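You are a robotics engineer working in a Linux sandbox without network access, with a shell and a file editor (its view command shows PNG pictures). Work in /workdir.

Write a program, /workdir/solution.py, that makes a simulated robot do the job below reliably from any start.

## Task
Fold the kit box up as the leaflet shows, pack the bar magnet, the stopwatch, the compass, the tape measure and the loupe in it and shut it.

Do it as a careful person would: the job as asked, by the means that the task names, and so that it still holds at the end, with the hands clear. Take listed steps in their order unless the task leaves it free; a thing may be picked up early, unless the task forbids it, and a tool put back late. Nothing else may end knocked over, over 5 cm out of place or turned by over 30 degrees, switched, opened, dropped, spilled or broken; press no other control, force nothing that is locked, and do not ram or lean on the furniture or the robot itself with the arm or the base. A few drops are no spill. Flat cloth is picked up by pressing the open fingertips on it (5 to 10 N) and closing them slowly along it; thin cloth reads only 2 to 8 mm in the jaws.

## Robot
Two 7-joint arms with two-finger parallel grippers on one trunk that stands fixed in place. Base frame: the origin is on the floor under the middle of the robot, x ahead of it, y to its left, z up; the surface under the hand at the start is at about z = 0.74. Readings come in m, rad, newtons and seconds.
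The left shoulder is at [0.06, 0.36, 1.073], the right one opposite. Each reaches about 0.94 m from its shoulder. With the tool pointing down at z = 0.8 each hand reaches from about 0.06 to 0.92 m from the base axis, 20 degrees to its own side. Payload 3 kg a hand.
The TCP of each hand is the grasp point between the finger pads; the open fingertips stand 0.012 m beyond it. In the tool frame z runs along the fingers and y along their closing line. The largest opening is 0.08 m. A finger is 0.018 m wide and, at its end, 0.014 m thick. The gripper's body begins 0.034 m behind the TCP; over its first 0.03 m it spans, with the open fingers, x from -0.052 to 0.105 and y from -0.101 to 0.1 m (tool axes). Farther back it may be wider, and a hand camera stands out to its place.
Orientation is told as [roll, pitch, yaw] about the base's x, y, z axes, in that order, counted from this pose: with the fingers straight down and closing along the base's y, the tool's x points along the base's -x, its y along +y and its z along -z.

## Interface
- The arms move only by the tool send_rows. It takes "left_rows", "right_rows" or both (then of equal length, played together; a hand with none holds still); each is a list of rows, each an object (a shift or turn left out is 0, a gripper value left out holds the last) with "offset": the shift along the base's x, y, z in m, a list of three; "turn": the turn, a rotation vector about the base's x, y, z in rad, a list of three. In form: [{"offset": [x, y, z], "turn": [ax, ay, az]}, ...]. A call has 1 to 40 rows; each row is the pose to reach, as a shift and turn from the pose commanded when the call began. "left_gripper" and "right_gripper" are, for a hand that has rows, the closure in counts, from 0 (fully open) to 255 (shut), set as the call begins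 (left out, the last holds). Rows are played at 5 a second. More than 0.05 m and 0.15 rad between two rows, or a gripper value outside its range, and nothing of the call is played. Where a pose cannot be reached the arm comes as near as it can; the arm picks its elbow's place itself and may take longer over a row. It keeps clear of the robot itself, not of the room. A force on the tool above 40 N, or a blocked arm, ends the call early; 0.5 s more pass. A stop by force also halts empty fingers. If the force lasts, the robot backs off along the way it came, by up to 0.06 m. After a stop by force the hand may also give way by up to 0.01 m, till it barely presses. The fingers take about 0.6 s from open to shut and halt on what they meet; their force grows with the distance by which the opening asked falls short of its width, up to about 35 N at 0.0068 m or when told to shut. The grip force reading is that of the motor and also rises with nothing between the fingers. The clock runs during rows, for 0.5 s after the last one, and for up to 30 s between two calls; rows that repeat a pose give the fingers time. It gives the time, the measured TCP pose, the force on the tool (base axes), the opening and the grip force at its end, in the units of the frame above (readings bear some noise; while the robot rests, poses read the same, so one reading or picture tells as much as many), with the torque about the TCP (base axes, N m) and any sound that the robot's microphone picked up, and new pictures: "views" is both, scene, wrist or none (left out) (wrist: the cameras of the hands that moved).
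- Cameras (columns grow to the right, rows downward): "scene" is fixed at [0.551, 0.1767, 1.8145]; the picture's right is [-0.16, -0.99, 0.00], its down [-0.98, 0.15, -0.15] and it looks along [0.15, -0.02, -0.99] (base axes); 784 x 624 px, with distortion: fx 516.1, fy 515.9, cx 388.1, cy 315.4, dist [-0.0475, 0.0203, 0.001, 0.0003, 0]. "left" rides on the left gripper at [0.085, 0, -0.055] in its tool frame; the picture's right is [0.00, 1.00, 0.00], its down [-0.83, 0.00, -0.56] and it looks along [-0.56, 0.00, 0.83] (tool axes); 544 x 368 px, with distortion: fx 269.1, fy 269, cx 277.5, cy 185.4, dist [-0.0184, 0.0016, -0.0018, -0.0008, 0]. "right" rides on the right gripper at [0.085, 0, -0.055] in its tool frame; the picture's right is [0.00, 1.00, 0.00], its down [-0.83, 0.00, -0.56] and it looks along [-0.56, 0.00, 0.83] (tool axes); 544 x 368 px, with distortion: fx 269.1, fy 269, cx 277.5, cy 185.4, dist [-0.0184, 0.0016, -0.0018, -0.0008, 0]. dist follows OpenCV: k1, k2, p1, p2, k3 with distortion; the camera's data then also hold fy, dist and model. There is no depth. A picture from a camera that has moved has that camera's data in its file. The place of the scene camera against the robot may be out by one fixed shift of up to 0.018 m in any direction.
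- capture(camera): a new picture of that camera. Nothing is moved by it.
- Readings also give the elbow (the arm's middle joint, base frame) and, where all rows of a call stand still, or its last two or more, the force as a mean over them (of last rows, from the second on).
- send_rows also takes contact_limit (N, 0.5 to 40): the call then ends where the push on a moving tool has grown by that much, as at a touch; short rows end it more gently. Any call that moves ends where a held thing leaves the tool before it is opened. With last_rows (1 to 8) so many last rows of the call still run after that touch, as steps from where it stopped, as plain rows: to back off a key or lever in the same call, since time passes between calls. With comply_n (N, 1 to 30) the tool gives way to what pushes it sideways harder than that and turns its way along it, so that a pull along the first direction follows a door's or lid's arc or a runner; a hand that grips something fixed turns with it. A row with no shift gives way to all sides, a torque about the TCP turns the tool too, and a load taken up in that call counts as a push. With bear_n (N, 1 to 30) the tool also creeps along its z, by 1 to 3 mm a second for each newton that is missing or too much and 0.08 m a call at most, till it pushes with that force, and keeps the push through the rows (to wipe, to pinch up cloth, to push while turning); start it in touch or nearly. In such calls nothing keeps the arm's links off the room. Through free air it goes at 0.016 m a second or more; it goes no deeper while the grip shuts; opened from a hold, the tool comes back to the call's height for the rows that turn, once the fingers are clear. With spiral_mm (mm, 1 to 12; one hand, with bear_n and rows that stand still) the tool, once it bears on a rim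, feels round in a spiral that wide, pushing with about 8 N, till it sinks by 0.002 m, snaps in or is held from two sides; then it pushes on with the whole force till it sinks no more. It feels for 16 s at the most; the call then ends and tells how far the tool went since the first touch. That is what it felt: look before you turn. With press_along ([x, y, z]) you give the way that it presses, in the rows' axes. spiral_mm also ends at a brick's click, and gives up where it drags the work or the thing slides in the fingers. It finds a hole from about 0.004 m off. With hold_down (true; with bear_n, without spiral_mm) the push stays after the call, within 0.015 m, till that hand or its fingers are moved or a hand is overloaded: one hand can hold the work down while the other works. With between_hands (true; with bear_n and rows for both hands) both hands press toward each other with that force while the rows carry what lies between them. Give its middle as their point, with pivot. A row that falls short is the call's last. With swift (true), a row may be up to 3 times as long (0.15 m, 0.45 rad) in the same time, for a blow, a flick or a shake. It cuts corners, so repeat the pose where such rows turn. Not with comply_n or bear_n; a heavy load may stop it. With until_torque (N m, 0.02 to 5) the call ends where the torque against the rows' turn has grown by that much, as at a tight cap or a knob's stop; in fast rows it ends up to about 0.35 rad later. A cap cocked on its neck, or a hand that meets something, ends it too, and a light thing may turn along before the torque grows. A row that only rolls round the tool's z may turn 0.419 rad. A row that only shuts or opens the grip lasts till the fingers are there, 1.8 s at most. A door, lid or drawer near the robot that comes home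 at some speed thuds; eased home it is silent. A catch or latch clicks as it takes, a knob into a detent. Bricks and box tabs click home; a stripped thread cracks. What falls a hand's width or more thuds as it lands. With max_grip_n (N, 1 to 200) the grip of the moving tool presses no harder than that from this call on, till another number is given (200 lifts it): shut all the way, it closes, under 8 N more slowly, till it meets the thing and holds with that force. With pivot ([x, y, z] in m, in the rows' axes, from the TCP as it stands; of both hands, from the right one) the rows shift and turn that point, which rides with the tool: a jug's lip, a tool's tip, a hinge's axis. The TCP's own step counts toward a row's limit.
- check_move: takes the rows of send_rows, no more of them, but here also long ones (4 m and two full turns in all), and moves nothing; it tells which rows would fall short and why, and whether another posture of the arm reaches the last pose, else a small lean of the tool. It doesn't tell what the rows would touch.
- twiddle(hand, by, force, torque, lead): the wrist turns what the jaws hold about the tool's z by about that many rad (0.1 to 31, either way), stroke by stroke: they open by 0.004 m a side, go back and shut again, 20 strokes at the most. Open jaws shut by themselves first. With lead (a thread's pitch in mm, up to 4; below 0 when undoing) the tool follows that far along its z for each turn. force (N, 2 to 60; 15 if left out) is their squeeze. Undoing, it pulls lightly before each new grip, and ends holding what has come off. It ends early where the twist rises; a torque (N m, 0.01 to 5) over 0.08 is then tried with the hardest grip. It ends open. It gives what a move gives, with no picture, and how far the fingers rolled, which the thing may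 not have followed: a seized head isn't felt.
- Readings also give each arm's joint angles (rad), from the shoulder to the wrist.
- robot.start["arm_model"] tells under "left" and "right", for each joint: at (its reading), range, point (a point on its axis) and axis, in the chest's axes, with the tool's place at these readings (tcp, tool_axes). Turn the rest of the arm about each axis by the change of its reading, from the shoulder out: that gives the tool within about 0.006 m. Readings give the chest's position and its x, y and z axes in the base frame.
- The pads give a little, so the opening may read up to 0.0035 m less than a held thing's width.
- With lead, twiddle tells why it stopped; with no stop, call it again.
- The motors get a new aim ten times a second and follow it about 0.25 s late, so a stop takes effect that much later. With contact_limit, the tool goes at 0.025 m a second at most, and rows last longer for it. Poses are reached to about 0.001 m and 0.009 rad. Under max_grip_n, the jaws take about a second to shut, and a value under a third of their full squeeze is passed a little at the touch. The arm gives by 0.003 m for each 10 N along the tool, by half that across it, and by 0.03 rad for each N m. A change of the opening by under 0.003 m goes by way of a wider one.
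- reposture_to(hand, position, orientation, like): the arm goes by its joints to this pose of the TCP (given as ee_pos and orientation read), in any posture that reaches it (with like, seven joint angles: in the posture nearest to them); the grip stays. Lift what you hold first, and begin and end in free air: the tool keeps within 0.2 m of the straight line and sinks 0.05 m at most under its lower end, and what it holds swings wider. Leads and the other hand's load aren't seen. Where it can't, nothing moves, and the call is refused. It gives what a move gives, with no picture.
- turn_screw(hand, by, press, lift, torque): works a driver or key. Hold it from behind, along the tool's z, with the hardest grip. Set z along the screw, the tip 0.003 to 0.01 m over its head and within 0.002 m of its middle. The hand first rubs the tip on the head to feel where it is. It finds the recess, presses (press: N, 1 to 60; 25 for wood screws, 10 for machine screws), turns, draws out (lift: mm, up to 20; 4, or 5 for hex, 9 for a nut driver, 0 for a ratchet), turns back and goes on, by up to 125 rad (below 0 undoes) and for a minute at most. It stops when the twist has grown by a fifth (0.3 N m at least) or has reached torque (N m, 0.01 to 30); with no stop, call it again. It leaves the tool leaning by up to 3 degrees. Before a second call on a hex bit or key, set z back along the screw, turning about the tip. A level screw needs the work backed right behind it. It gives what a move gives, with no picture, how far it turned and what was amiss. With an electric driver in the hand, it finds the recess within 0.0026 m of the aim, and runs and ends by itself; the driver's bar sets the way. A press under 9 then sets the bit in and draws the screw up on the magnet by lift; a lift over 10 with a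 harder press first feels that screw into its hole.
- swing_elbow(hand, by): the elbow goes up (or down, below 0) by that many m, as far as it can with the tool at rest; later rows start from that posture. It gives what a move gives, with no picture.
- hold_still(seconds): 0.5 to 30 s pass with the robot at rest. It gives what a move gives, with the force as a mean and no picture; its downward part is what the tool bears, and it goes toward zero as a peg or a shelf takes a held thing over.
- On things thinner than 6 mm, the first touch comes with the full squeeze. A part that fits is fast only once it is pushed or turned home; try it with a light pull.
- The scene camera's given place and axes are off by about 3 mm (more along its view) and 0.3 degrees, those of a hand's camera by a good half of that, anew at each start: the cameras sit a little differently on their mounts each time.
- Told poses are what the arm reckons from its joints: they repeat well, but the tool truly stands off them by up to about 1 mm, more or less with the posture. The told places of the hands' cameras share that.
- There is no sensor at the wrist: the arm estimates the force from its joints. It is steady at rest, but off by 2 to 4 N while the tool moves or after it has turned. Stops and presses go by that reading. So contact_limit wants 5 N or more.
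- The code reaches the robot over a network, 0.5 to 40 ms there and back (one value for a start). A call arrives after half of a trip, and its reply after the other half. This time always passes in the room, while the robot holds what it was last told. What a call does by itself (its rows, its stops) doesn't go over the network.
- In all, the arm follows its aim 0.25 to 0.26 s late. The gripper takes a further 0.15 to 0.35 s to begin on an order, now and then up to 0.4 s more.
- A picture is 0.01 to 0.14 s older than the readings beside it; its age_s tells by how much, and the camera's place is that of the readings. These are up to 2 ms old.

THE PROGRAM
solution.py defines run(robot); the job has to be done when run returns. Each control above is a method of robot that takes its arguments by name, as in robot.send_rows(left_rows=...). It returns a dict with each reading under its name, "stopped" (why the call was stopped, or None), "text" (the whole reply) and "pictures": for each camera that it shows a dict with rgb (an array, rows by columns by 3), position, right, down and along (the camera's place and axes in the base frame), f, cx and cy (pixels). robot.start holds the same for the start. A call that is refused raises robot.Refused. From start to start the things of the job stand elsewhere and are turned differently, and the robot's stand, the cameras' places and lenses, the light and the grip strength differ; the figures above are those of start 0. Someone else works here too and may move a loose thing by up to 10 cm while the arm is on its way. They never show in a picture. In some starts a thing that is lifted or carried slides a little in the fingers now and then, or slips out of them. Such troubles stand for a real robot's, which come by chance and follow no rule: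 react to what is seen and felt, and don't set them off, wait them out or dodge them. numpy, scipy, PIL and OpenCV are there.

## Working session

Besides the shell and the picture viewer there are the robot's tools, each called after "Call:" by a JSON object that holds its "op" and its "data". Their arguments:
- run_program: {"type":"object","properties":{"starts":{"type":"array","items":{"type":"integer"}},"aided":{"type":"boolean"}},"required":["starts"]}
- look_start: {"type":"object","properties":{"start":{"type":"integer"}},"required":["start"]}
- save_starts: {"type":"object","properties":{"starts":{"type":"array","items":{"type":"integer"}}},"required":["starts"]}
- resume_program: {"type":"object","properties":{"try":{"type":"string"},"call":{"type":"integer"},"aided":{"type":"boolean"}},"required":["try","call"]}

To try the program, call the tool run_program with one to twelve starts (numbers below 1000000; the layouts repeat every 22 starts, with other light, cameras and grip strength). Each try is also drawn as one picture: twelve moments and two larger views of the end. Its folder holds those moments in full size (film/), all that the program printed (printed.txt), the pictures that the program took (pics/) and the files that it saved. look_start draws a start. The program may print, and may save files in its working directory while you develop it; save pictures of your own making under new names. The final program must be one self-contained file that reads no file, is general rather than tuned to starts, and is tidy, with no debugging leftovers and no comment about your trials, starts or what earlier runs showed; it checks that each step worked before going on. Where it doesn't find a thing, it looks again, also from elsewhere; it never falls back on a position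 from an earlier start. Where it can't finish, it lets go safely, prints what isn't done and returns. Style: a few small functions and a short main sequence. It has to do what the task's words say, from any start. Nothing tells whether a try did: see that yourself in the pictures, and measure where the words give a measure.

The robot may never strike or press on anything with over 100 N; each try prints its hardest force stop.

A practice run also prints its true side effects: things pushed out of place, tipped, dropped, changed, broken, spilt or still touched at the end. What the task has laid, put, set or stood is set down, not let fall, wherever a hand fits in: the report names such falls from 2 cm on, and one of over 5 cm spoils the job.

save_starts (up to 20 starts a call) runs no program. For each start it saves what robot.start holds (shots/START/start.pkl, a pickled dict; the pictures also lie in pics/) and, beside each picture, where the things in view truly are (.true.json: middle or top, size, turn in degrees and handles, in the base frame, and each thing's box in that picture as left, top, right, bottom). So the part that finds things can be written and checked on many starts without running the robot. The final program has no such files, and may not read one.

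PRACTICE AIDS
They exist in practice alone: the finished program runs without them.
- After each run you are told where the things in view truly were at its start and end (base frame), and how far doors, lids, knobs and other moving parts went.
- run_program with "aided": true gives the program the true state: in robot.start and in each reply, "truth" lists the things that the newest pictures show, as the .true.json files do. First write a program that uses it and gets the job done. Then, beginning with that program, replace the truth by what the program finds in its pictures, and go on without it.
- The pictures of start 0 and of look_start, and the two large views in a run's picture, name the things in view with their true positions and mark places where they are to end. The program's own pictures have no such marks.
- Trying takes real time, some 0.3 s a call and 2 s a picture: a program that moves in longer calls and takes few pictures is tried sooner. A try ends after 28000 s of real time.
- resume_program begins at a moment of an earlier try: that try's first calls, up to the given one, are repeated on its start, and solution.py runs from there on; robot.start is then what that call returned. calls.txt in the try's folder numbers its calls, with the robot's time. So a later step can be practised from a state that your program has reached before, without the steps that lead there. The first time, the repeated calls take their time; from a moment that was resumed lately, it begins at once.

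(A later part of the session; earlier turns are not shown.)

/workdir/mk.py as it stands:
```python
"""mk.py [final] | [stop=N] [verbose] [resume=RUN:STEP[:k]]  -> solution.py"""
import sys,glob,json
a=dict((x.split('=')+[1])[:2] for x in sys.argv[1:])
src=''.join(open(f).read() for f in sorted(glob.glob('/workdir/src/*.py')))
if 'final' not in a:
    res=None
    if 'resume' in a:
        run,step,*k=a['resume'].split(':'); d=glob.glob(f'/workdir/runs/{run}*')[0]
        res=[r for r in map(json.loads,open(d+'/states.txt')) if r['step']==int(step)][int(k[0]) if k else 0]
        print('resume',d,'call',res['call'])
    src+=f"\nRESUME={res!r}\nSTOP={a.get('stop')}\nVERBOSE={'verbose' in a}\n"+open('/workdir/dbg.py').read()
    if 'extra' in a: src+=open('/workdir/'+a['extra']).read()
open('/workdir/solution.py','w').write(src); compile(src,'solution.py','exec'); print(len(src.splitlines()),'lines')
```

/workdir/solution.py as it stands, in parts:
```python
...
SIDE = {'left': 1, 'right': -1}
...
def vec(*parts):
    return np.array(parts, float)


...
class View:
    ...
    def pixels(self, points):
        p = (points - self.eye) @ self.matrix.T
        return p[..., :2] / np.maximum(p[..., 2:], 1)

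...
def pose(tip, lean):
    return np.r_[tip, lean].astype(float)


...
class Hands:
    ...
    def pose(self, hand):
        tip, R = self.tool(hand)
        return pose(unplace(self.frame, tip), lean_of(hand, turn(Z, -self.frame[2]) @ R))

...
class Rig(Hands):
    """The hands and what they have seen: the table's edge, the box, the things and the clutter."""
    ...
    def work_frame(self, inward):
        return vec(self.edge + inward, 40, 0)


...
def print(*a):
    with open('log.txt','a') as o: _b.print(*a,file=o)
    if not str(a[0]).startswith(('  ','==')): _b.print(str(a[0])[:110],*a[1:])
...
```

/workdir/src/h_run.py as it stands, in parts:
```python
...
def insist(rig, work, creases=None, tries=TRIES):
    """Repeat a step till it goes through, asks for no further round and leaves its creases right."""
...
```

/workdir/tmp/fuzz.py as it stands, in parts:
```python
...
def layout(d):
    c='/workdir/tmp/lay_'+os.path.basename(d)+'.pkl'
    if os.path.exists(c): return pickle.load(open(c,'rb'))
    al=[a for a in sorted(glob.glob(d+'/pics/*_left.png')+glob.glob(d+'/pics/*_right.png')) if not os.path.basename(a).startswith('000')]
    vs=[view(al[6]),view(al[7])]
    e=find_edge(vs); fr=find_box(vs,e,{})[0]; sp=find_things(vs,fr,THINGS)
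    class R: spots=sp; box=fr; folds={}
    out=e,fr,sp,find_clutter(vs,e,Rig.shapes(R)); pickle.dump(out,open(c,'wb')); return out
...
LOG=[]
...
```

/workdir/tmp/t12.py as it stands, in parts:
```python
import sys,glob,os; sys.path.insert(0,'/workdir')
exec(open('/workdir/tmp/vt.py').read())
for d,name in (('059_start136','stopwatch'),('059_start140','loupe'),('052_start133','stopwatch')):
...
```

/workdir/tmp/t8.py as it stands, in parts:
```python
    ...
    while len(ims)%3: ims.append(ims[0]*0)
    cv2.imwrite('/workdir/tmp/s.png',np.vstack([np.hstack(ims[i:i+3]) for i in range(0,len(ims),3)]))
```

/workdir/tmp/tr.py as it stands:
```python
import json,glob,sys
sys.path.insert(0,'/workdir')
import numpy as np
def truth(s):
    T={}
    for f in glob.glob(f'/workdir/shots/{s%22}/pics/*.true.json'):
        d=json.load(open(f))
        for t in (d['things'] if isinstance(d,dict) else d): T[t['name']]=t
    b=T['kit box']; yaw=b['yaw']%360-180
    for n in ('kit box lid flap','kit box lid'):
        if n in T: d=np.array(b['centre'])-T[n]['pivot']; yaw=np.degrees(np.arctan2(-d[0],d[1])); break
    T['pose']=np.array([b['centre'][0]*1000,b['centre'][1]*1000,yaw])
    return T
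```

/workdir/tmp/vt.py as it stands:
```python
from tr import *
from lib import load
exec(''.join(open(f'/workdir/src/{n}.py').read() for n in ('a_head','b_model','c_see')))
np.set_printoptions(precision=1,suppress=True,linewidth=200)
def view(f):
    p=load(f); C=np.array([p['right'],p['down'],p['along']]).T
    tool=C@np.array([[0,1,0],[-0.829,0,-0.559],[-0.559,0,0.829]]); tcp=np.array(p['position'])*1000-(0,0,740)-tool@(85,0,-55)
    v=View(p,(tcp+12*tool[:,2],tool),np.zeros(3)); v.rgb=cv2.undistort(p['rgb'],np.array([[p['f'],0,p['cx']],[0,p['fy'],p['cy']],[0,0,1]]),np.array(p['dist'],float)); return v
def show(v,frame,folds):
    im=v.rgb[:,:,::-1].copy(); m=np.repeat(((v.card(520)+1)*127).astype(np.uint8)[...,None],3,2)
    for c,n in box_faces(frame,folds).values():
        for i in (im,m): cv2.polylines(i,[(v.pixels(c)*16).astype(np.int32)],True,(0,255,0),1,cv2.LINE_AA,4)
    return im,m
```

```bash
cd /workdir && python3 mk.py final && awk 'length>120{print FILENAME": "FNR}' solution.py; cd tmp && cat > t13.py <<'EOF'
import fuzz as F, numpy as np
exec(open('/workdir/src/h_run.py').read().split('def ears')[0],F.__dict__)
old=F.shift
def shift(*a):
    try: old(*a)
    except StopIteration: pass
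    print(a[1],F.LOG[-1][0])
F.shift=shift
rig=F.Rig(F.Rb); rig.edge,_,sp,rig.clutter=F.layout('/workdir/runs/063_start145'); rig.spots=dict(sp)
rig.box=rig.work_frame(F.INWARD); rig.folds={k:89 for k in F.PANELS if k not in('floor','back','lid')}
rig.survey=lambda *a:None; rig.come_free=lambda:None; rig.can_reach=F.ikok; rig.pose=lambda h:F.pose((590,250*F.SIDE[h],340),(0,0,0))
rig.spots['stopwatch']=F.vec(995,-265,110)
try: F.insist(rig,F.pack,None,24)
except F.Trouble as t: print('Could not:',t)
EOF
python3 t13.py; cd ..; python3 mock.py | tail -2; python3 mock.py 0.02 5 | tail -2; cp solution.py tmp/sol_066.py; diff tmp/sol_063.py solution.py
```

```text
1238 lines
bar magnet plac
compass plac
tape measure plac
loupe plac
out of reach: stopwatch
out of reach: stopwatch
out of reach: stopwatch
out of reach: stopwatch
out of reach: stopwatch
out of reach: stopwatch
Could not: out of reach: stopwatch
The box is folded, packed and shut.
emax 0.355 mock done 497 870
The box is folded, packed and shut.
emax 0.355 mock done 566 968
664a665
> TILTS = range(-45, 46, 9)       # the steepest are a last resort
702c703
<             effort += abs(offset) * (name == 'stopwatch')
---
>             effort += abs(offset) * (name == 'stopwatch') + 10000 * (abs(tilt) == TILTS[-1])
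806,809d806
< def park(rig, name, taboo=()):
<     shift(rig, name, range(-36, 37, 9), parking_place, taboo)
< 
< 
830,831c827,828
<         if not in_box(rig.box, rig.spots[name]):
<             park(rig, name)
---
>         if not in_box(rig.box, rig.spots[name]) and choose_grip(rig, name, space, TILTS)[0]:
>             shift(rig, name, TILTS, parking_place)
832a830,831
>     if outside := [name for name, spot in rig.spots.items() if not in_box(rig.box, spot)]:
>         raise Trouble('out of reach: ' + ', '.join(outside))
845c844
<             park(rig, name, taboo)
---
>             shift(rig, name, TILTS, parking_place, taboo)
1188a1188
>     troubles = []
1192a1193,1195
>             troubles.append(str(trouble))
>             if troubles.count(str(trouble)) > 2 * TRIES:
>                 raise
```

Call:
{"op": "run_program", "data": {"starts": [151,152,153,154,155,156]}}

```text
start 151: the program ran to its end; ended at 965 s after 485 calls; force stops 0; side effects: none; picture: runs/066_start151/film.png
truly, at the start (base frame, m): kit box middle [0.701, 0.079, 0.741], turned -177.0 degrees; bar magnet middle [0.74, 0.335, 0.748], turned -92.0 degrees; kit box inside top [0.701, 0.077, 0.743], turned -177.0 degrees; stopwatch middle [0.914, -0.317, 0.748], turned -137.0 degrees; compass middle [0.656, 0.316, 0.748], turned -112.0 degrees; tape measure middle [0.809, 0.278, 0.749], turned -73.0 degrees; loupe middle [0.598, -0.346, 0.751], turned -89.0 degrees; kit box right lid wing middle [0.612, -0.139, 0.741], turned to 0.0 degrees (shut 90.0, open 0.0); kit box right back ear middle [0.595, -0.034, 0.741], turned to 0.0 degrees (shut 90.0, open 0.0); kit box lid middle [0.713, -0.13, 0.741], turned to 0.0 degrees (shut 90.0, open 0.0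); kit box lid flap middle [0.719, -0.227, 0.741], turned to 0.0 degrees (shut 90.0, open 0.0); kit box back wall middle [0.707, -0.028, 0.741], turned to -0.0 degrees (shut 90.0, open 0.0); kit box right front ear middle [0.582, 0.18, 0.741], turned to -0.0 degrees (shut 90.0, open 0.0); kit box right side middle [0.589, 0.072, 0.741], turned to 0.0 degrees (shut 90.0, open 0.0); kit box left lid wing middle [0.815, -0.127, 0.741], turned to 0.0 degrees (shut 90.0, open 0.0); kit box inner wall middle [0.691, 0.243, 0.741], turned to -0.0 degrees (shut 90.0, open 0.0)
truly, at the end (base frame, m): kit box middle [0.629, 0.042, 0.741], turned 180.0 degrees; kit box wall top middle [0.629, 0.121, 0.793], turned to 89.3 degrees (shut 90.0, open 0.0); kit box lid flap middle [0.629, 0.113, 0.772], turned to 87.3 degrees (shut 90.0, open 0.0); kit box front wall middle [0.629, 0.124, 0.767], turned to 89.4 degrees (shut 90.0, open 0.0); kit box right front ear middle [0.571, 0.121, 0.767], turned to 89.6 degrees (shut 90.0, open 0.0); kit box inner wall middle [0.629, 0.117, 0.767], turned to 89.9 degrees (shut 90.0, open 0.0); kit box lid middle [0.629, 0.035, 0.793], turned to 92.4 degrees (shut 90.0, open 0.0); kit box right lid wing middle [0.547, 0.039, 0.773], turned to 91.7 degrees (shut 90.0, open 0.0); kit box back wall middle [0.628, -0.04, 0.767], turned to 87.5 degrees (shut 90.0, open 0.0); kit box right back ear middle [0.57, -0.036, 0.767], turned to 89.5 degrees (shut 90.0, open 0.0); kit box right side middle [0.542, 0.043, 0.767], turned to 89.3 degrees (shut 90.0, open 0.0); kit box left lid wing middle [0.71, 0.038, 0.773], turned to 91.3 degrees (shut 90.0, open 0.0); kit box left side middle [0.715, 0.042, 0.767], turned to 89.6 degrees (shut 90.0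, open 0.0)
truly, parts that move: kit box right lid wing turns from 90 (shut) to 0 (open) degrees: 0 at the start, 0 to 157.3 on the way, 91.7 at the end; kit box right back ear turns from 90 (shut) to 0 (open) degrees: 0 at the start, -27.9 to 157.2 on the way, 89.5 at the end; kit box lid turns from 90 (shut) to 0 (open) degrees: 0 at the start, -3.2 to 92.4 on the way, 92.4 at the end; kit box lid flap turns from 90 (shut) to 0 (open) degrees: 0 at the start, 0 to 134.3 on the way, 87.3 at the end; kit box back wall turns from 90 (shut) to 0 (open) degrees: -0 at the start, -0.1 to 90.5 on the way, 87.5 at the end; kit box right front ear turns from 90 (shut) to 0 (open) degrees: -0 at the start, -27.9 to 155.7 on the way, 89.6 at the end; kit box right side turns from 90 (shut) to 0 (open) degrees: 0 at the start, 0 to 146.9 on the way, 89.3 at the end; kit box left lid wing turns from 90 (shut) to 0 (open) degrees: 0 at the start, 0 to 156.9 on the way, 91.3 at the end
The box is folded, packed and shut.

start 152: the program ran to its end; ended at 967 s after 491 calls; force stops 0; side effects: none; picture: runs/066_start152/film.png
truly, at the start (base frame, m): kit box middle [0.707, 0.058, 0.741], turned -172.0 degrees; bar magnet middle [0.771, 0.351, 0.748], turned -81.0 degrees; kit box inside top [0.707, 0.056, 0.743], turned -172.0 degrees; stopwatch middle [0.885, -0.347, 0.748], turned -85.0 degrees; compass middle [0.563, 0.272, 0.748], turned -89.0 degrees; tape measure middle [0.825, 0.31, 0.749], turned -90.0 degrees; loupe middle [0.705, -0.367, 0.751], turned -36.0 degrees; kit box right front ear middle [0.581, 0.149, 0.741], turned to -0.0 degrees (shut 90.0, open 0.0); kit box inner wall middle [0.685, 0.221, 0.741], turned to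 -0.0 degrees (shut 90.0, open 0.0); kit box wall top middle [0.689, 0.192, 0.741], turned to -0.0 degrees (shut 90.0, open 0.0); kit box front wall middle [0.692, 0.164, 0.741], turned to -0.0 degrees (shut 90.0, open 0.0); kit box right side middle [0.596, 0.042, 0.741], turned to 0.0 degrees (shut 90.0, open 0.0); kit box left front ear middle [0.803, 0.179, 0.741], turned to -0.0 degrees (shut 90.0, open 0.0); kit box right lid wing middle [0.635, -0.167, 0.741], turned to 0.0 degrees (shut 90.0, open 0.0); kit box left side middle [0.818, 0.073, 0.741], turned to 0.0 degrees (shut 90.0, open 0.0); kit box right back ear middle [0.61, -0.063, 0.741], turned to 0.0 degrees (shut 90.0, open 0.0)
truly, at the end (base frame, m): kit box middle [0.628, 0.04, 0.741], turned 180.0 degrees; kit box wall top middle [0.628, 0.119, 0.793], turned to 88.5 degrees (shut 90.0, open 0.0); kit box lid flap middle [0.628, 0.11, 0.772], turned to 87.3 degrees (shut 90.0, open 0.0); kit box front wall middle [0.628, 0.122, 0.767], turned to 89.4 degrees (shut 90.0, open 0.0); kit box right front ear middle [0.571, 0.119, 0.767], turned to 89.6 degrees (shut 90.0, open 0.0); kit box inner wall middle [0.628, 0.115, 0.768], turned to 90.7 degrees (shut 90.0, open 0.0); kit box lid middle [0.628, 0.033, 0.793], turned to 92.4 degrees (shut 90.0, open 0.0); kit box back wall middle [0.628, -0.042, 0.767], turned to 87.5 degrees (shut 90.0, open 0.0); kit box right lid wing middle [0.547, 0.036, 0.773], turned to 92.4 degrees (shut 90.0, open 0.0); kit box right back ear middle [0.57, -0.038, 0.767], turned to 89.5 degrees (shut 90.0, open 0.0); kit box right side middle [0.542, 0.04, 0.767], turned to 89.3 degrees (shut 90.0, open 0.0); kit box left lid wing middle [0.71, 0.036, 0.773],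 turned to 92.6 degrees (shut 90.0, open 0.0); kit box left side middle [0.715, 0.04, 0.767], turned to 89.6 degrees (shut 90.0, open 0.0); box leaflet middle [1.012, 0.134, 0.873], turned -101.0 degrees
truly, parts that move: kit box right front ear turns from 90 (shut) to 0 (open) degrees: -0 at the start, -28.4 to 156.7 on the way, 89.6 at the end; kit box inner wall turns from 90 (shut) to 0 (open) degrees: -0 at the start, -0 to 108.6 on the way, 90.7 at the end; kit box wall top turns from 90 (shut) to 0 (open) degrees: -0 at the start, -0.3 to 96.8 on the way, 88.5 at the end; kit box front wall turns from 90 (shut) to 0 (open) degrees: -0 at the start, -0 to 91.2 on the way, 89.4 at the end; kit box right side turns from 90 (shut) to 0 (open) degrees: 0 at the start, 0 to 147 on the way, 89.3 at the end; kit box left front ear turns from 90 (shut) to 0 (open) degrees: -0 at the start, -27.4 to 157.3 on the way, 89.6 at the end; kit box right lid wing turns from 90 (shut) to 0 (open) degrees: 0 at the start, 0 to 158.6 on the way, 92.4 at the end; kit box left side turns from 90 (shut) to 0 (open) degrees: 0 at the start, 0 to 146.1 on the way, 89.6 at the end
The box is folded, packed and shut.

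start 153: the program ran to its end; ended at 1053 s after 546 calls; force stops 0; side effects: none; picture: runs/066_start153/film.png
truly, at the start (base frame, m): kit box middle [0.716, 0.028, 0.741], turned -177.0 degrees; bar magnet middle [0.724, 0.341, 0.748], turned -102.0 degrees; kit box inside top [0.716, 0.026, 0.743], turned -177.0 degrees; stopwatch middle [0.928, -0.306, 0.748], turned -134.0 degrees; compass middle [0.584, 0.251, 0.748], turned -62.0 degrees; tape measure middle [0.836, 0.289, 0.749], turned -85.0 degrees; loupe middle [0.619, -0.338, 0.751], turned -105.0 degrees; kit box right lid wing middle [0.625, -0.19, 0.741], turned to 0.0 degrees (shut 90.0, open 0.0); kit box right back ear middle [0.609, -0.085, 0.741], turned to 0.0 degrees (shut 90.0, open 0.0); kit box inner wall middle [0.707, 0.192, 0.741], turned to -0.0 degrees (shut 90.0, open 0.0); kit box wall top middle [0.709, 0.164, 0.741], turned to -0.0 degrees (shut 90.0, open 0.0); kit box right front ear middle [0.598, 0.129, 0.741], turned to -0.0 degrees (shut 90.0, open 0.0); kit box front wall middle [0.71, 0.135, 0.741], turned to -0.0 degrees (shut 90.0, open 0.0); kit box lid middle [0.726, -0.181, 0.741], turned to 0.0 degrees (shut 90.0, open 0.0); kit box lid flap middle [0.731, -0.279, 0.741], turned to 0.0 degrees (shut 90.0, open 0.0); kit box back wall middle [0.721, -0.08, 0.741], turned to -0.0 degrees (shut 90.0, open 0.0)
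truly, at the end (base frame, m): kit box middle [0.628, 0.044, 0.741], turned -180.0 degrees; kit box wall top middle [0.628, 0.122, 0.793], turned to 88.8 degrees (shut 90.0, open 0.0); kit box lid flap middle [0.628, 0.114, 0.772], turned to 87.3 degrees (shut 90.0, open 0.0); kit box front wall middle [0.628, 0.126, 0.767], turned to 89.4 degrees (shut 90.0, open 0.0); kit box right front ear middle [0.57, 0.122, 0.767], turned to 89.6 degrees (shut 90.0, open 0.0); kit box inner wall middle [0.628, 0.119, 0.768], turned to 90.4 degrees (shut 90.0, open 0.0); kit box lid middle [0.628, 0.037, 0.793], turned to 92.4 degrees (shut 90.0, open 0.0); kit box right lid wing middle [0.547, 0.04, 0.773], turned to 92.5 degrees (shut 90.0, open 0.0); kit box back wall middle [0.629, -0.039, 0.767], turned to 87.5 degrees (shut 90.0, open 0.0); kit box right back ear middle [0.57, -0.035, 0.767], turned to 89.5 degrees (shut 90.0, open 0.0); kit box right side middle [0.541, 0.043, 0.767], turned to 89.3 degrees (shut 90.0, open 0.0); kit box left lid wing middle [0.709, 0.04, 0.773], turned to 92.7 degrees (shut 90.0, open 0.0); kit box left side middle [0.715, 0.044, 0.767], turned to 89.5 degrees (shut 90.0, open 0.0)
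truly, parts that move: kit box right lid wing turns from 90 (shut) to 0 (open) degrees: 0 at the start, 0 to 158.4 on the way, 92.5 at the end; kit box right back ear turns from 90 (shut) to 0 (open) degrees: 0 at the start, -31.4 to 158.1 on the way, 89.5 at the end; kit box inner wall turns from 90 (shut) to 0 (open) degrees: -0 at the start, -0 to 107.6 on the way, 90.4 at the end; kit box wall top turns from 90 (shut) to 0 (open) degrees: -0 at the start, -0.3 to 95.2 on the way, 88.8 at the end; kit box right front ear turns from 90 (shut) to 0 (open) degrees: -0 at the start, -31.4 to 156.8 on the way, 89.6 at the end; kit box front wall turns from 90 (shut) to 0 (open) degrees: -0 at the start, -0 to 91.2 on the way, 89.4 at the end; kit box lid turns from 90 (shut) to 0 (open) degrees: 0 at the start, -3.2 to 92.4 on the way, 92.4 at the end; kit box lid flap turns from 90 (shut) to 0 (open) degrees: 0 at the start, 0 to 134.5 on the way, 87.3 at the end
stopped in row 15 (right hand): the held thing left the tool; the commanded pose is now the measured one
The box is folded, packed and shut.

start 154: the program ran to its end; ended at 945 s after 477 calls; force stops 0; side effects: none; picture: runs/066_start154/film.png
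truly, at the start (base frame, m): kit box middle [0.732, 0.029, 0.741], turned 177.0 degrees; bar magnet middle [0.75, 0.37, 0.748], turned -79.0 degrees; kit box inside top [0.732, 0.027, 0.743], turned 177.0 degrees; stopwatch middle [0.815, -0.362, 0.748], turned -69.0 degrees; compass middle [0.585, 0.304, 0.748], turned -109.0 degrees; tape measure middle [0.905, 0.254, 0.749], turned -109.0 degrees; loupe middle [0.684, -0.37, 0.751], turned -77.0 degrees; kit box right front ear middle [0.625, 0.142, 0.741], turned to -0.0 degrees (shut 90.0, open 0.0); kit box inner wall middle [0.74, 0.193, 0.741], turned to -0.0 degrees (shut 90.0, open 0.0); kit box wall top middle [0.739, 0.165, 0.741], turned to -0.0 degrees (shut 90.0, open 0.0); kit box front wall middle [0.737, 0.136, 0.741], turned to -0.0 degrees (shut 90.0, open 0.0); kit box right side middle [0.62, 0.034, 0.741], turned to 0.0 degrees (shut 90.0, open 0.0); kit box right lid wing middle [0.62, -0.179, 0.741], turned to 0.0 degrees (shut 90.0, open 0.0); kit box lid flap middle [0.717, -0.278, 0.741], turned to 0.0 degrees (shut 90.0, open 0.0); kit box lid middle [0.722, -0.18, 0.741], turned to 0.0 degrees (shut 90.0, open 0.0); kit box right back ear middle [0.615, -0.073, 0.741], turned to 0.0 degrees (shut 90.0, open 0.0)
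truly, at the end (base frame, m): kit box middle [0.63, 0.041, 0.741], turned -180.0 degrees; kit box wall top middle [0.63, 0.12, 0.793], turned to 89.0 degrees (shut 90.0, open 0.0); kit box lid flap middle [0.63, 0.111, 0.772], turned to 87.3 degrees (shut 90.0, open 0.0); kit box front wall middle [0.63, 0.123, 0.767], turned to 89.4 degrees (shut 90.0, open 0.0); kit box right front ear middle [0.572, 0.119, 0.767], turned to 89.6 degrees (shut 90.0, open 0.0); kit box inner wall middle [0.63, 0.116, 0.767], turned to 90.2 degrees (shut 90.0, open 0.0); kit box lid middle [0.63, 0.034, 0.793], turned to 92.4 degrees (shut 90.0, open 0.0); kit box back wall middle [0.63, -0.042, 0.767], turned to 87.5 degrees (shut 90.0, open 0.0); kit box right lid wing middle [0.548, 0.037, 0.773], turned to 91.6 degrees (shut 90.0, open 0.0); kit box right back ear middle [0.572, -0.037, 0.767], turned to 89.5 degrees (shut 90.0, open 0.0); kit box right side middle [0.543, 0.041, 0.767], turned to 89.3 degrees (shut 90.0, open 0.0); kit box left lid wing middle [0.711, 0.037, 0.773], turned to 92.9 degrees (shut 90.0, open 0.0); kit box left side middle [0.717, 0.041, 0.767], turned to 89.6 degrees (shut 90.0, open 0.0)
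truly, parts that move: kit box right front ear turns from 90 (shut) to 0 (open) degrees: -0 at the start, -30.2 to 156 on the way, 89.6 at the end; kit box inner wall turns from 90 (shut) to 0 (open) degrees: -0 at the start, -0 to 108.7 on the way, 90.2 at the end; kit box wall top turns from 90 (shut) to 0 (open) degrees: -0 at the start, -0.3 to 96.7 on the way, 89 at the end; kit box front wall turns from 90 (shut) to 0 (open) degrees: -0 at the start, -0 to 91.3 on the way, 89.4 at the end; kit box right side turns from 90 (shut) to 0 (open) degrees: 0 at the start, 0 to 147.4 on the way, 89.3 at the end; kit box right lid wing turns from 90 (shut) to 0 (open) degrees: 0 at the start, 0 to 157 on the way, 91.6 at the end; kit box lid flap turns from 90 (shut) to 0 (open) degrees: 0 at the start, 0 to 134.7 on the way, 87.3 at the end; kit box lid turns from 90 (shut) to 0 (open) degrees: 0 at the start, -3.2 to 92.5 on the way, 92.4 at the end
The box is folded, packed and shut.

start 155: the program ran to its end; ended at 990 s after 501 calls; force stops 0; side effects: none; picture: runs/066_start155/film.png
truly, at the start (base frame, m): kit box middle [0.699, 0.036, 0.741], turned -170.0 degrees; bar magnet middle [0.72, 0.322, 0.748], turned -92.0 degrees; kit box inside top [0.699, 0.034, 0.743], turned -170.0 degrees; stopwatch middle [0.887, -0.325, 0.748], turned -69.0 degrees; compass middle [0.622, 0.347, 0.748], turned -53.0 degrees; tape measure middle [0.923, 0.312, 0.749], turned -56.0 degrees; loupe middle [0.814, -0.362, 0.751], turned -105.0 degrees; kit box inner wall middle [0.67, 0.198, 0.741], turned to -0.0 degrees (shut 90.0, open 0.0); kit box wall top middle [0.675, 0.17, 0.741], turned to -0.0 degrees (shut 90.0, open 0.0);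 kit box right front ear middle [0.57, 0.122, 0.741], turned to -0.0 degrees (shut 90.0, open 0.0); kit box front wall middle [0.68, 0.142, 0.741], turned to -0.0 degrees (shut 90.0, open 0.0); kit box left front ear middle [0.791, 0.161, 0.741], turned to -0.0 degrees (shut 90.0, open 0.0); kit box right side middle [0.589, 0.016, 0.741], turned to 0.0 degrees (shut 90.0, open 0.0); kit box left side middle [0.809, 0.055, 0.741], turned to 0.0 degrees (shut 90.0, open 0.0); kit box right back ear middle [0.607, -0.089, 0.741], turned to 0.0 degrees (shut 90.0, open 0.0); kit box back wall middle [0.718, -0.07, 0.741], turned to -0.0 degrees (shut 90.0, open 0.0)
truly, at the end (base frame, m): kit box middle [0.63, 0.04, 0.741], turned -180.0 degrees; kit box wall top middle [0.63, 0.118, 0.793], turned to 89.4 degrees (shut 90.0, open 0.0); kit box lid flap middle [0.63, 0.11, 0.772], turned to 87.3 degrees (shut 90.0, open 0.0); kit box front wall middle [0.63, 0.122, 0.767], turned to 89.4 degrees (shut 90.0, open 0.0); kit box right front ear middle [0.572, 0.118, 0.767], turned to 89.6 degrees (shut 90.0, open 0.0); kit box inner wall middle [0.63, 0.114, 0.767], turned to 89.8 degrees (shut 90.0, open 0.0); kit box lid middle [0.63, 0.033, 0.793], turned to 92.4 degrees (shut 90.0, open 0.0); kit box back wall middle [0.631, -0.043, 0.767], turned to 87.6 degrees (shut 90.0, open 0.0); kit box right lid wing middle [0.549, 0.036, 0.773], turned to 92.0 degrees (shut 90.0, open 0.0); kit box right back ear middle [0.572, -0.039, 0.767], turned to 90.0 degrees (shut 90.0, open 0.0); kit box right side middle [0.543, 0.039, 0.767], turned to 89.3 degrees (shut 90.0, open 0.0); kit box left lid wing middle [0.711, 0.036, 0.773], turned to 92.3 degrees (shut 90.0, open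 0.0); kit box left side middle [0.717, 0.04, 0.767], turned to 89.6 degrees (shut 90.0, open 0.0)
truly, parts that move: kit box inner wall turns from 90 (shut) to 0 (open) degrees: -0 at the start, -0 to 108.4 on the way, 89.8 at the end; kit box wall top turns from 90 (shut) to 0 (open) degrees: -0 at the start, -0.3 to 97 on the way, 89.4 at the end; kit box right front ear turns from 90 (shut) to 0 (open) degrees: -0 at the start, -30.5 to 158 on the way, 89.6 at the end; kit box front wall turns from 90 (shut) to 0 (open) degrees: -0 at the start, -0 to 91.2 on the way, 89.4 at the end; kit box left front ear turns from 90 (shut) to 0 (open) degrees: -0 at the start, -27.9 to 157.1 on the way, 89.6 at the end; kit box right side turns from 90 (shut) to 0 (open) degrees: 0 at the start, 0 to 147.5 on the way, 89.3 at the end; kit box left side turns from 90 (shut) to 0 (open) degrees: 0 at the start, 0 to 146.7 on the way, 89.6 at the end; kit box right back ear turns from 90 (shut) to 0 (open) degrees: 0 at the start, -30.5 to 156.7 on the way, 90 at the end
The box is folded, packed and shut.

start 156: the program ran to its end; ended at 984 s after 490 calls; force stops 0; side effects: none; picture: runs/066_start156/film.png
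truly, at the start (base frame, m): kit box middle [0.683, 0.041, 0.741], turned -173.0 degrees; bar magnet middle [0.732, 0.306, 0.748], turned -75.0 degrees; kit box inside top [0.683, 0.04, 0.743], turned -173.0 degrees; stopwatch middle [0.804, -0.338, 0.748], turned -79.0 degrees; compass middle [0.624, 0.341, 0.748], turned -118.0 degrees; tape measure middle [0.839, 0.218, 0.749], turned -108.0 degrees; loupe middle [0.574, -0.287, 0.751], turned -33.0 degrees; kit box inner wall middle [0.664, 0.205, 0.741], turned to -0.0 degrees (shut 90.0, open 0.0); kit box wall top middle [0.667, 0.177, 0.741], turned to -0.0 degrees (shut 90.0, open 0.0); kit box right front ear middle [0.559, 0.135, 0.741], turned to -0.0 degrees (shut 90.0, open 0.0); kit box right lid wing middle [0.606, -0.182, 0.741], turned to 0.0 degrees (shut 90.0, open 0.0); kit box front wall middle [0.67, 0.148, 0.741], turned to -0.0 degrees (shut 90.0, open 0.0); kit box right back ear middle [0.584, -0.078, 0.741], turned to 0.0 degrees (shut 90.0, open 0.0); kit box lid middle [0.707, -0.167, 0.741], turned to 0.0 degrees (shut 90.0, open 0.0); kit box left front ear middle [0.781, 0.161, 0.741], turned to -0.0 degrees (shut 90.0, open 0.0); kit box lid flap middle [0.718, -0.263, 0.741], turned to 0.0 degrees (shut 90.0, open 0.0)
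truly, at the end (base frame, m): kit box middle [0.63, 0.039, 0.741], turned -180.0 degrees; kit box wall top middle [0.63, 0.118, 0.793], turned to 89.4 degrees (shut 90.0, open 0.0); kit box lid flap middle [0.63, 0.109, 0.772], turned to 87.3 degrees (shut 90.0, open 0.0); kit box front wall middle [0.63, 0.121, 0.767], turned to 89.4 degrees (shut 90.0, open 0.0); kit box right front ear middle [0.572, 0.117, 0.767], turned to 89.6 degrees (shut 90.0, open 0.0); kit box inner wall middle [0.63, 0.114, 0.767], turned to 89.8 degrees (shut 90.0, open 0.0); kit box lid middle [0.63, 0.032, 0.793], turned to 92.4 degrees (shut 90.0, open 0.0); kit box back wall middle [0.631, -0.043, 0.767], turned to 87.5 degrees (shut 90.0, open 0.0); kit box right back ear middle [0.573, -0.04, 0.767], turned to 89.5 degrees (shut 90.0, open 0.0); kit box right lid wing middle [0.549, 0.035, 0.773], turned to 92.0 degrees (shut 90.0, open 0.0); kit box right side middle [0.544, 0.039, 0.767], turned to 89.3 degrees (shut 90.0, open 0.0); kit box left side middle [0.717, 0.04, 0.767], turned to 89.7 degrees (shut 90.0, open 0.0)
truly, parts that move: kit box inner wall turns from 90 (shut) to 0 (open) degrees: -0 at the start, -0 to 107.5 on the way, 89.8 at the end; kit box wall top turns from 90 (shut) to 0 (open) degrees: -0 at the start, -0.3 to 97.5 on the way, 89.4 at the end; kit box right front ear turns from 90 (shut) to 0 (open) degrees: -0 at the start, -29.9 to 156.7 on the way, 89.6 at the end; kit box right lid wing turns from 90 (shut) to 0 (open) degrees: 0 at the start, 0 to 157.9 on the way, 92 at the end; kit box front wall turns from 90 (shut) to 0 (open) degrees: -0 at the start, -0 to 91.2 on the way, 89.4 at the end; kit box right back ear turns from 90 (shut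) to 0 (open) degrees: 0 at the start, -29.8 to 157.2 on the way, 89.5 at the end; kit box lid turns from 90 (shut) to 0 (open) degrees: 0 at the start, -3.2 to 92.4 on the way, 92.4 at the end; kit box left front ear turns from 90 (shut) to 0 (open) degrees: -0 at the start, -27.9 to 160 on the way, 89.6 at the end
The box is folded, packed and shut.
```

```bash
cd /workdir && cat > tmp/inbox.py <<'EOF'
import sys,glob,os; sys.path.insert(0,'/workdir')
exec(open('/workdir/tmp/vt.py').read())
cols=[]
for d in sorted(sum((glob.glob(f'/workdir/runs/{r}_start*') for r in sys.argv[1:]),[])):
    L=sorted(glob.glob(d+'/pics/*_left.png')); ims=[]
    for f in (L[-3],L[-1]):
        v=view(f); c=v.pixels(vec(629,40,25)).astype(int); im=cv2.copyMakeBorder(v.rgb[:,:,::-1],120,120,120,120,cv2.BORDER_CONSTANT)
        ims.append(cv2.resize(im[c[1]:c[1]+240,c[0]:c[0]+240],(200,200),interpolation=cv2.INTER_AREA))
    im=np.vstack(ims); cv2.putText(im,d[-3:],(4,14),0,0.5,(0,255,255),1); cols.append(im)
cv2.imwrite('/workdir/tmp/s.png',np.hstack(cols))
EOF
cd tmp && python3 inbox.py 066
```

```text
(no output)
```

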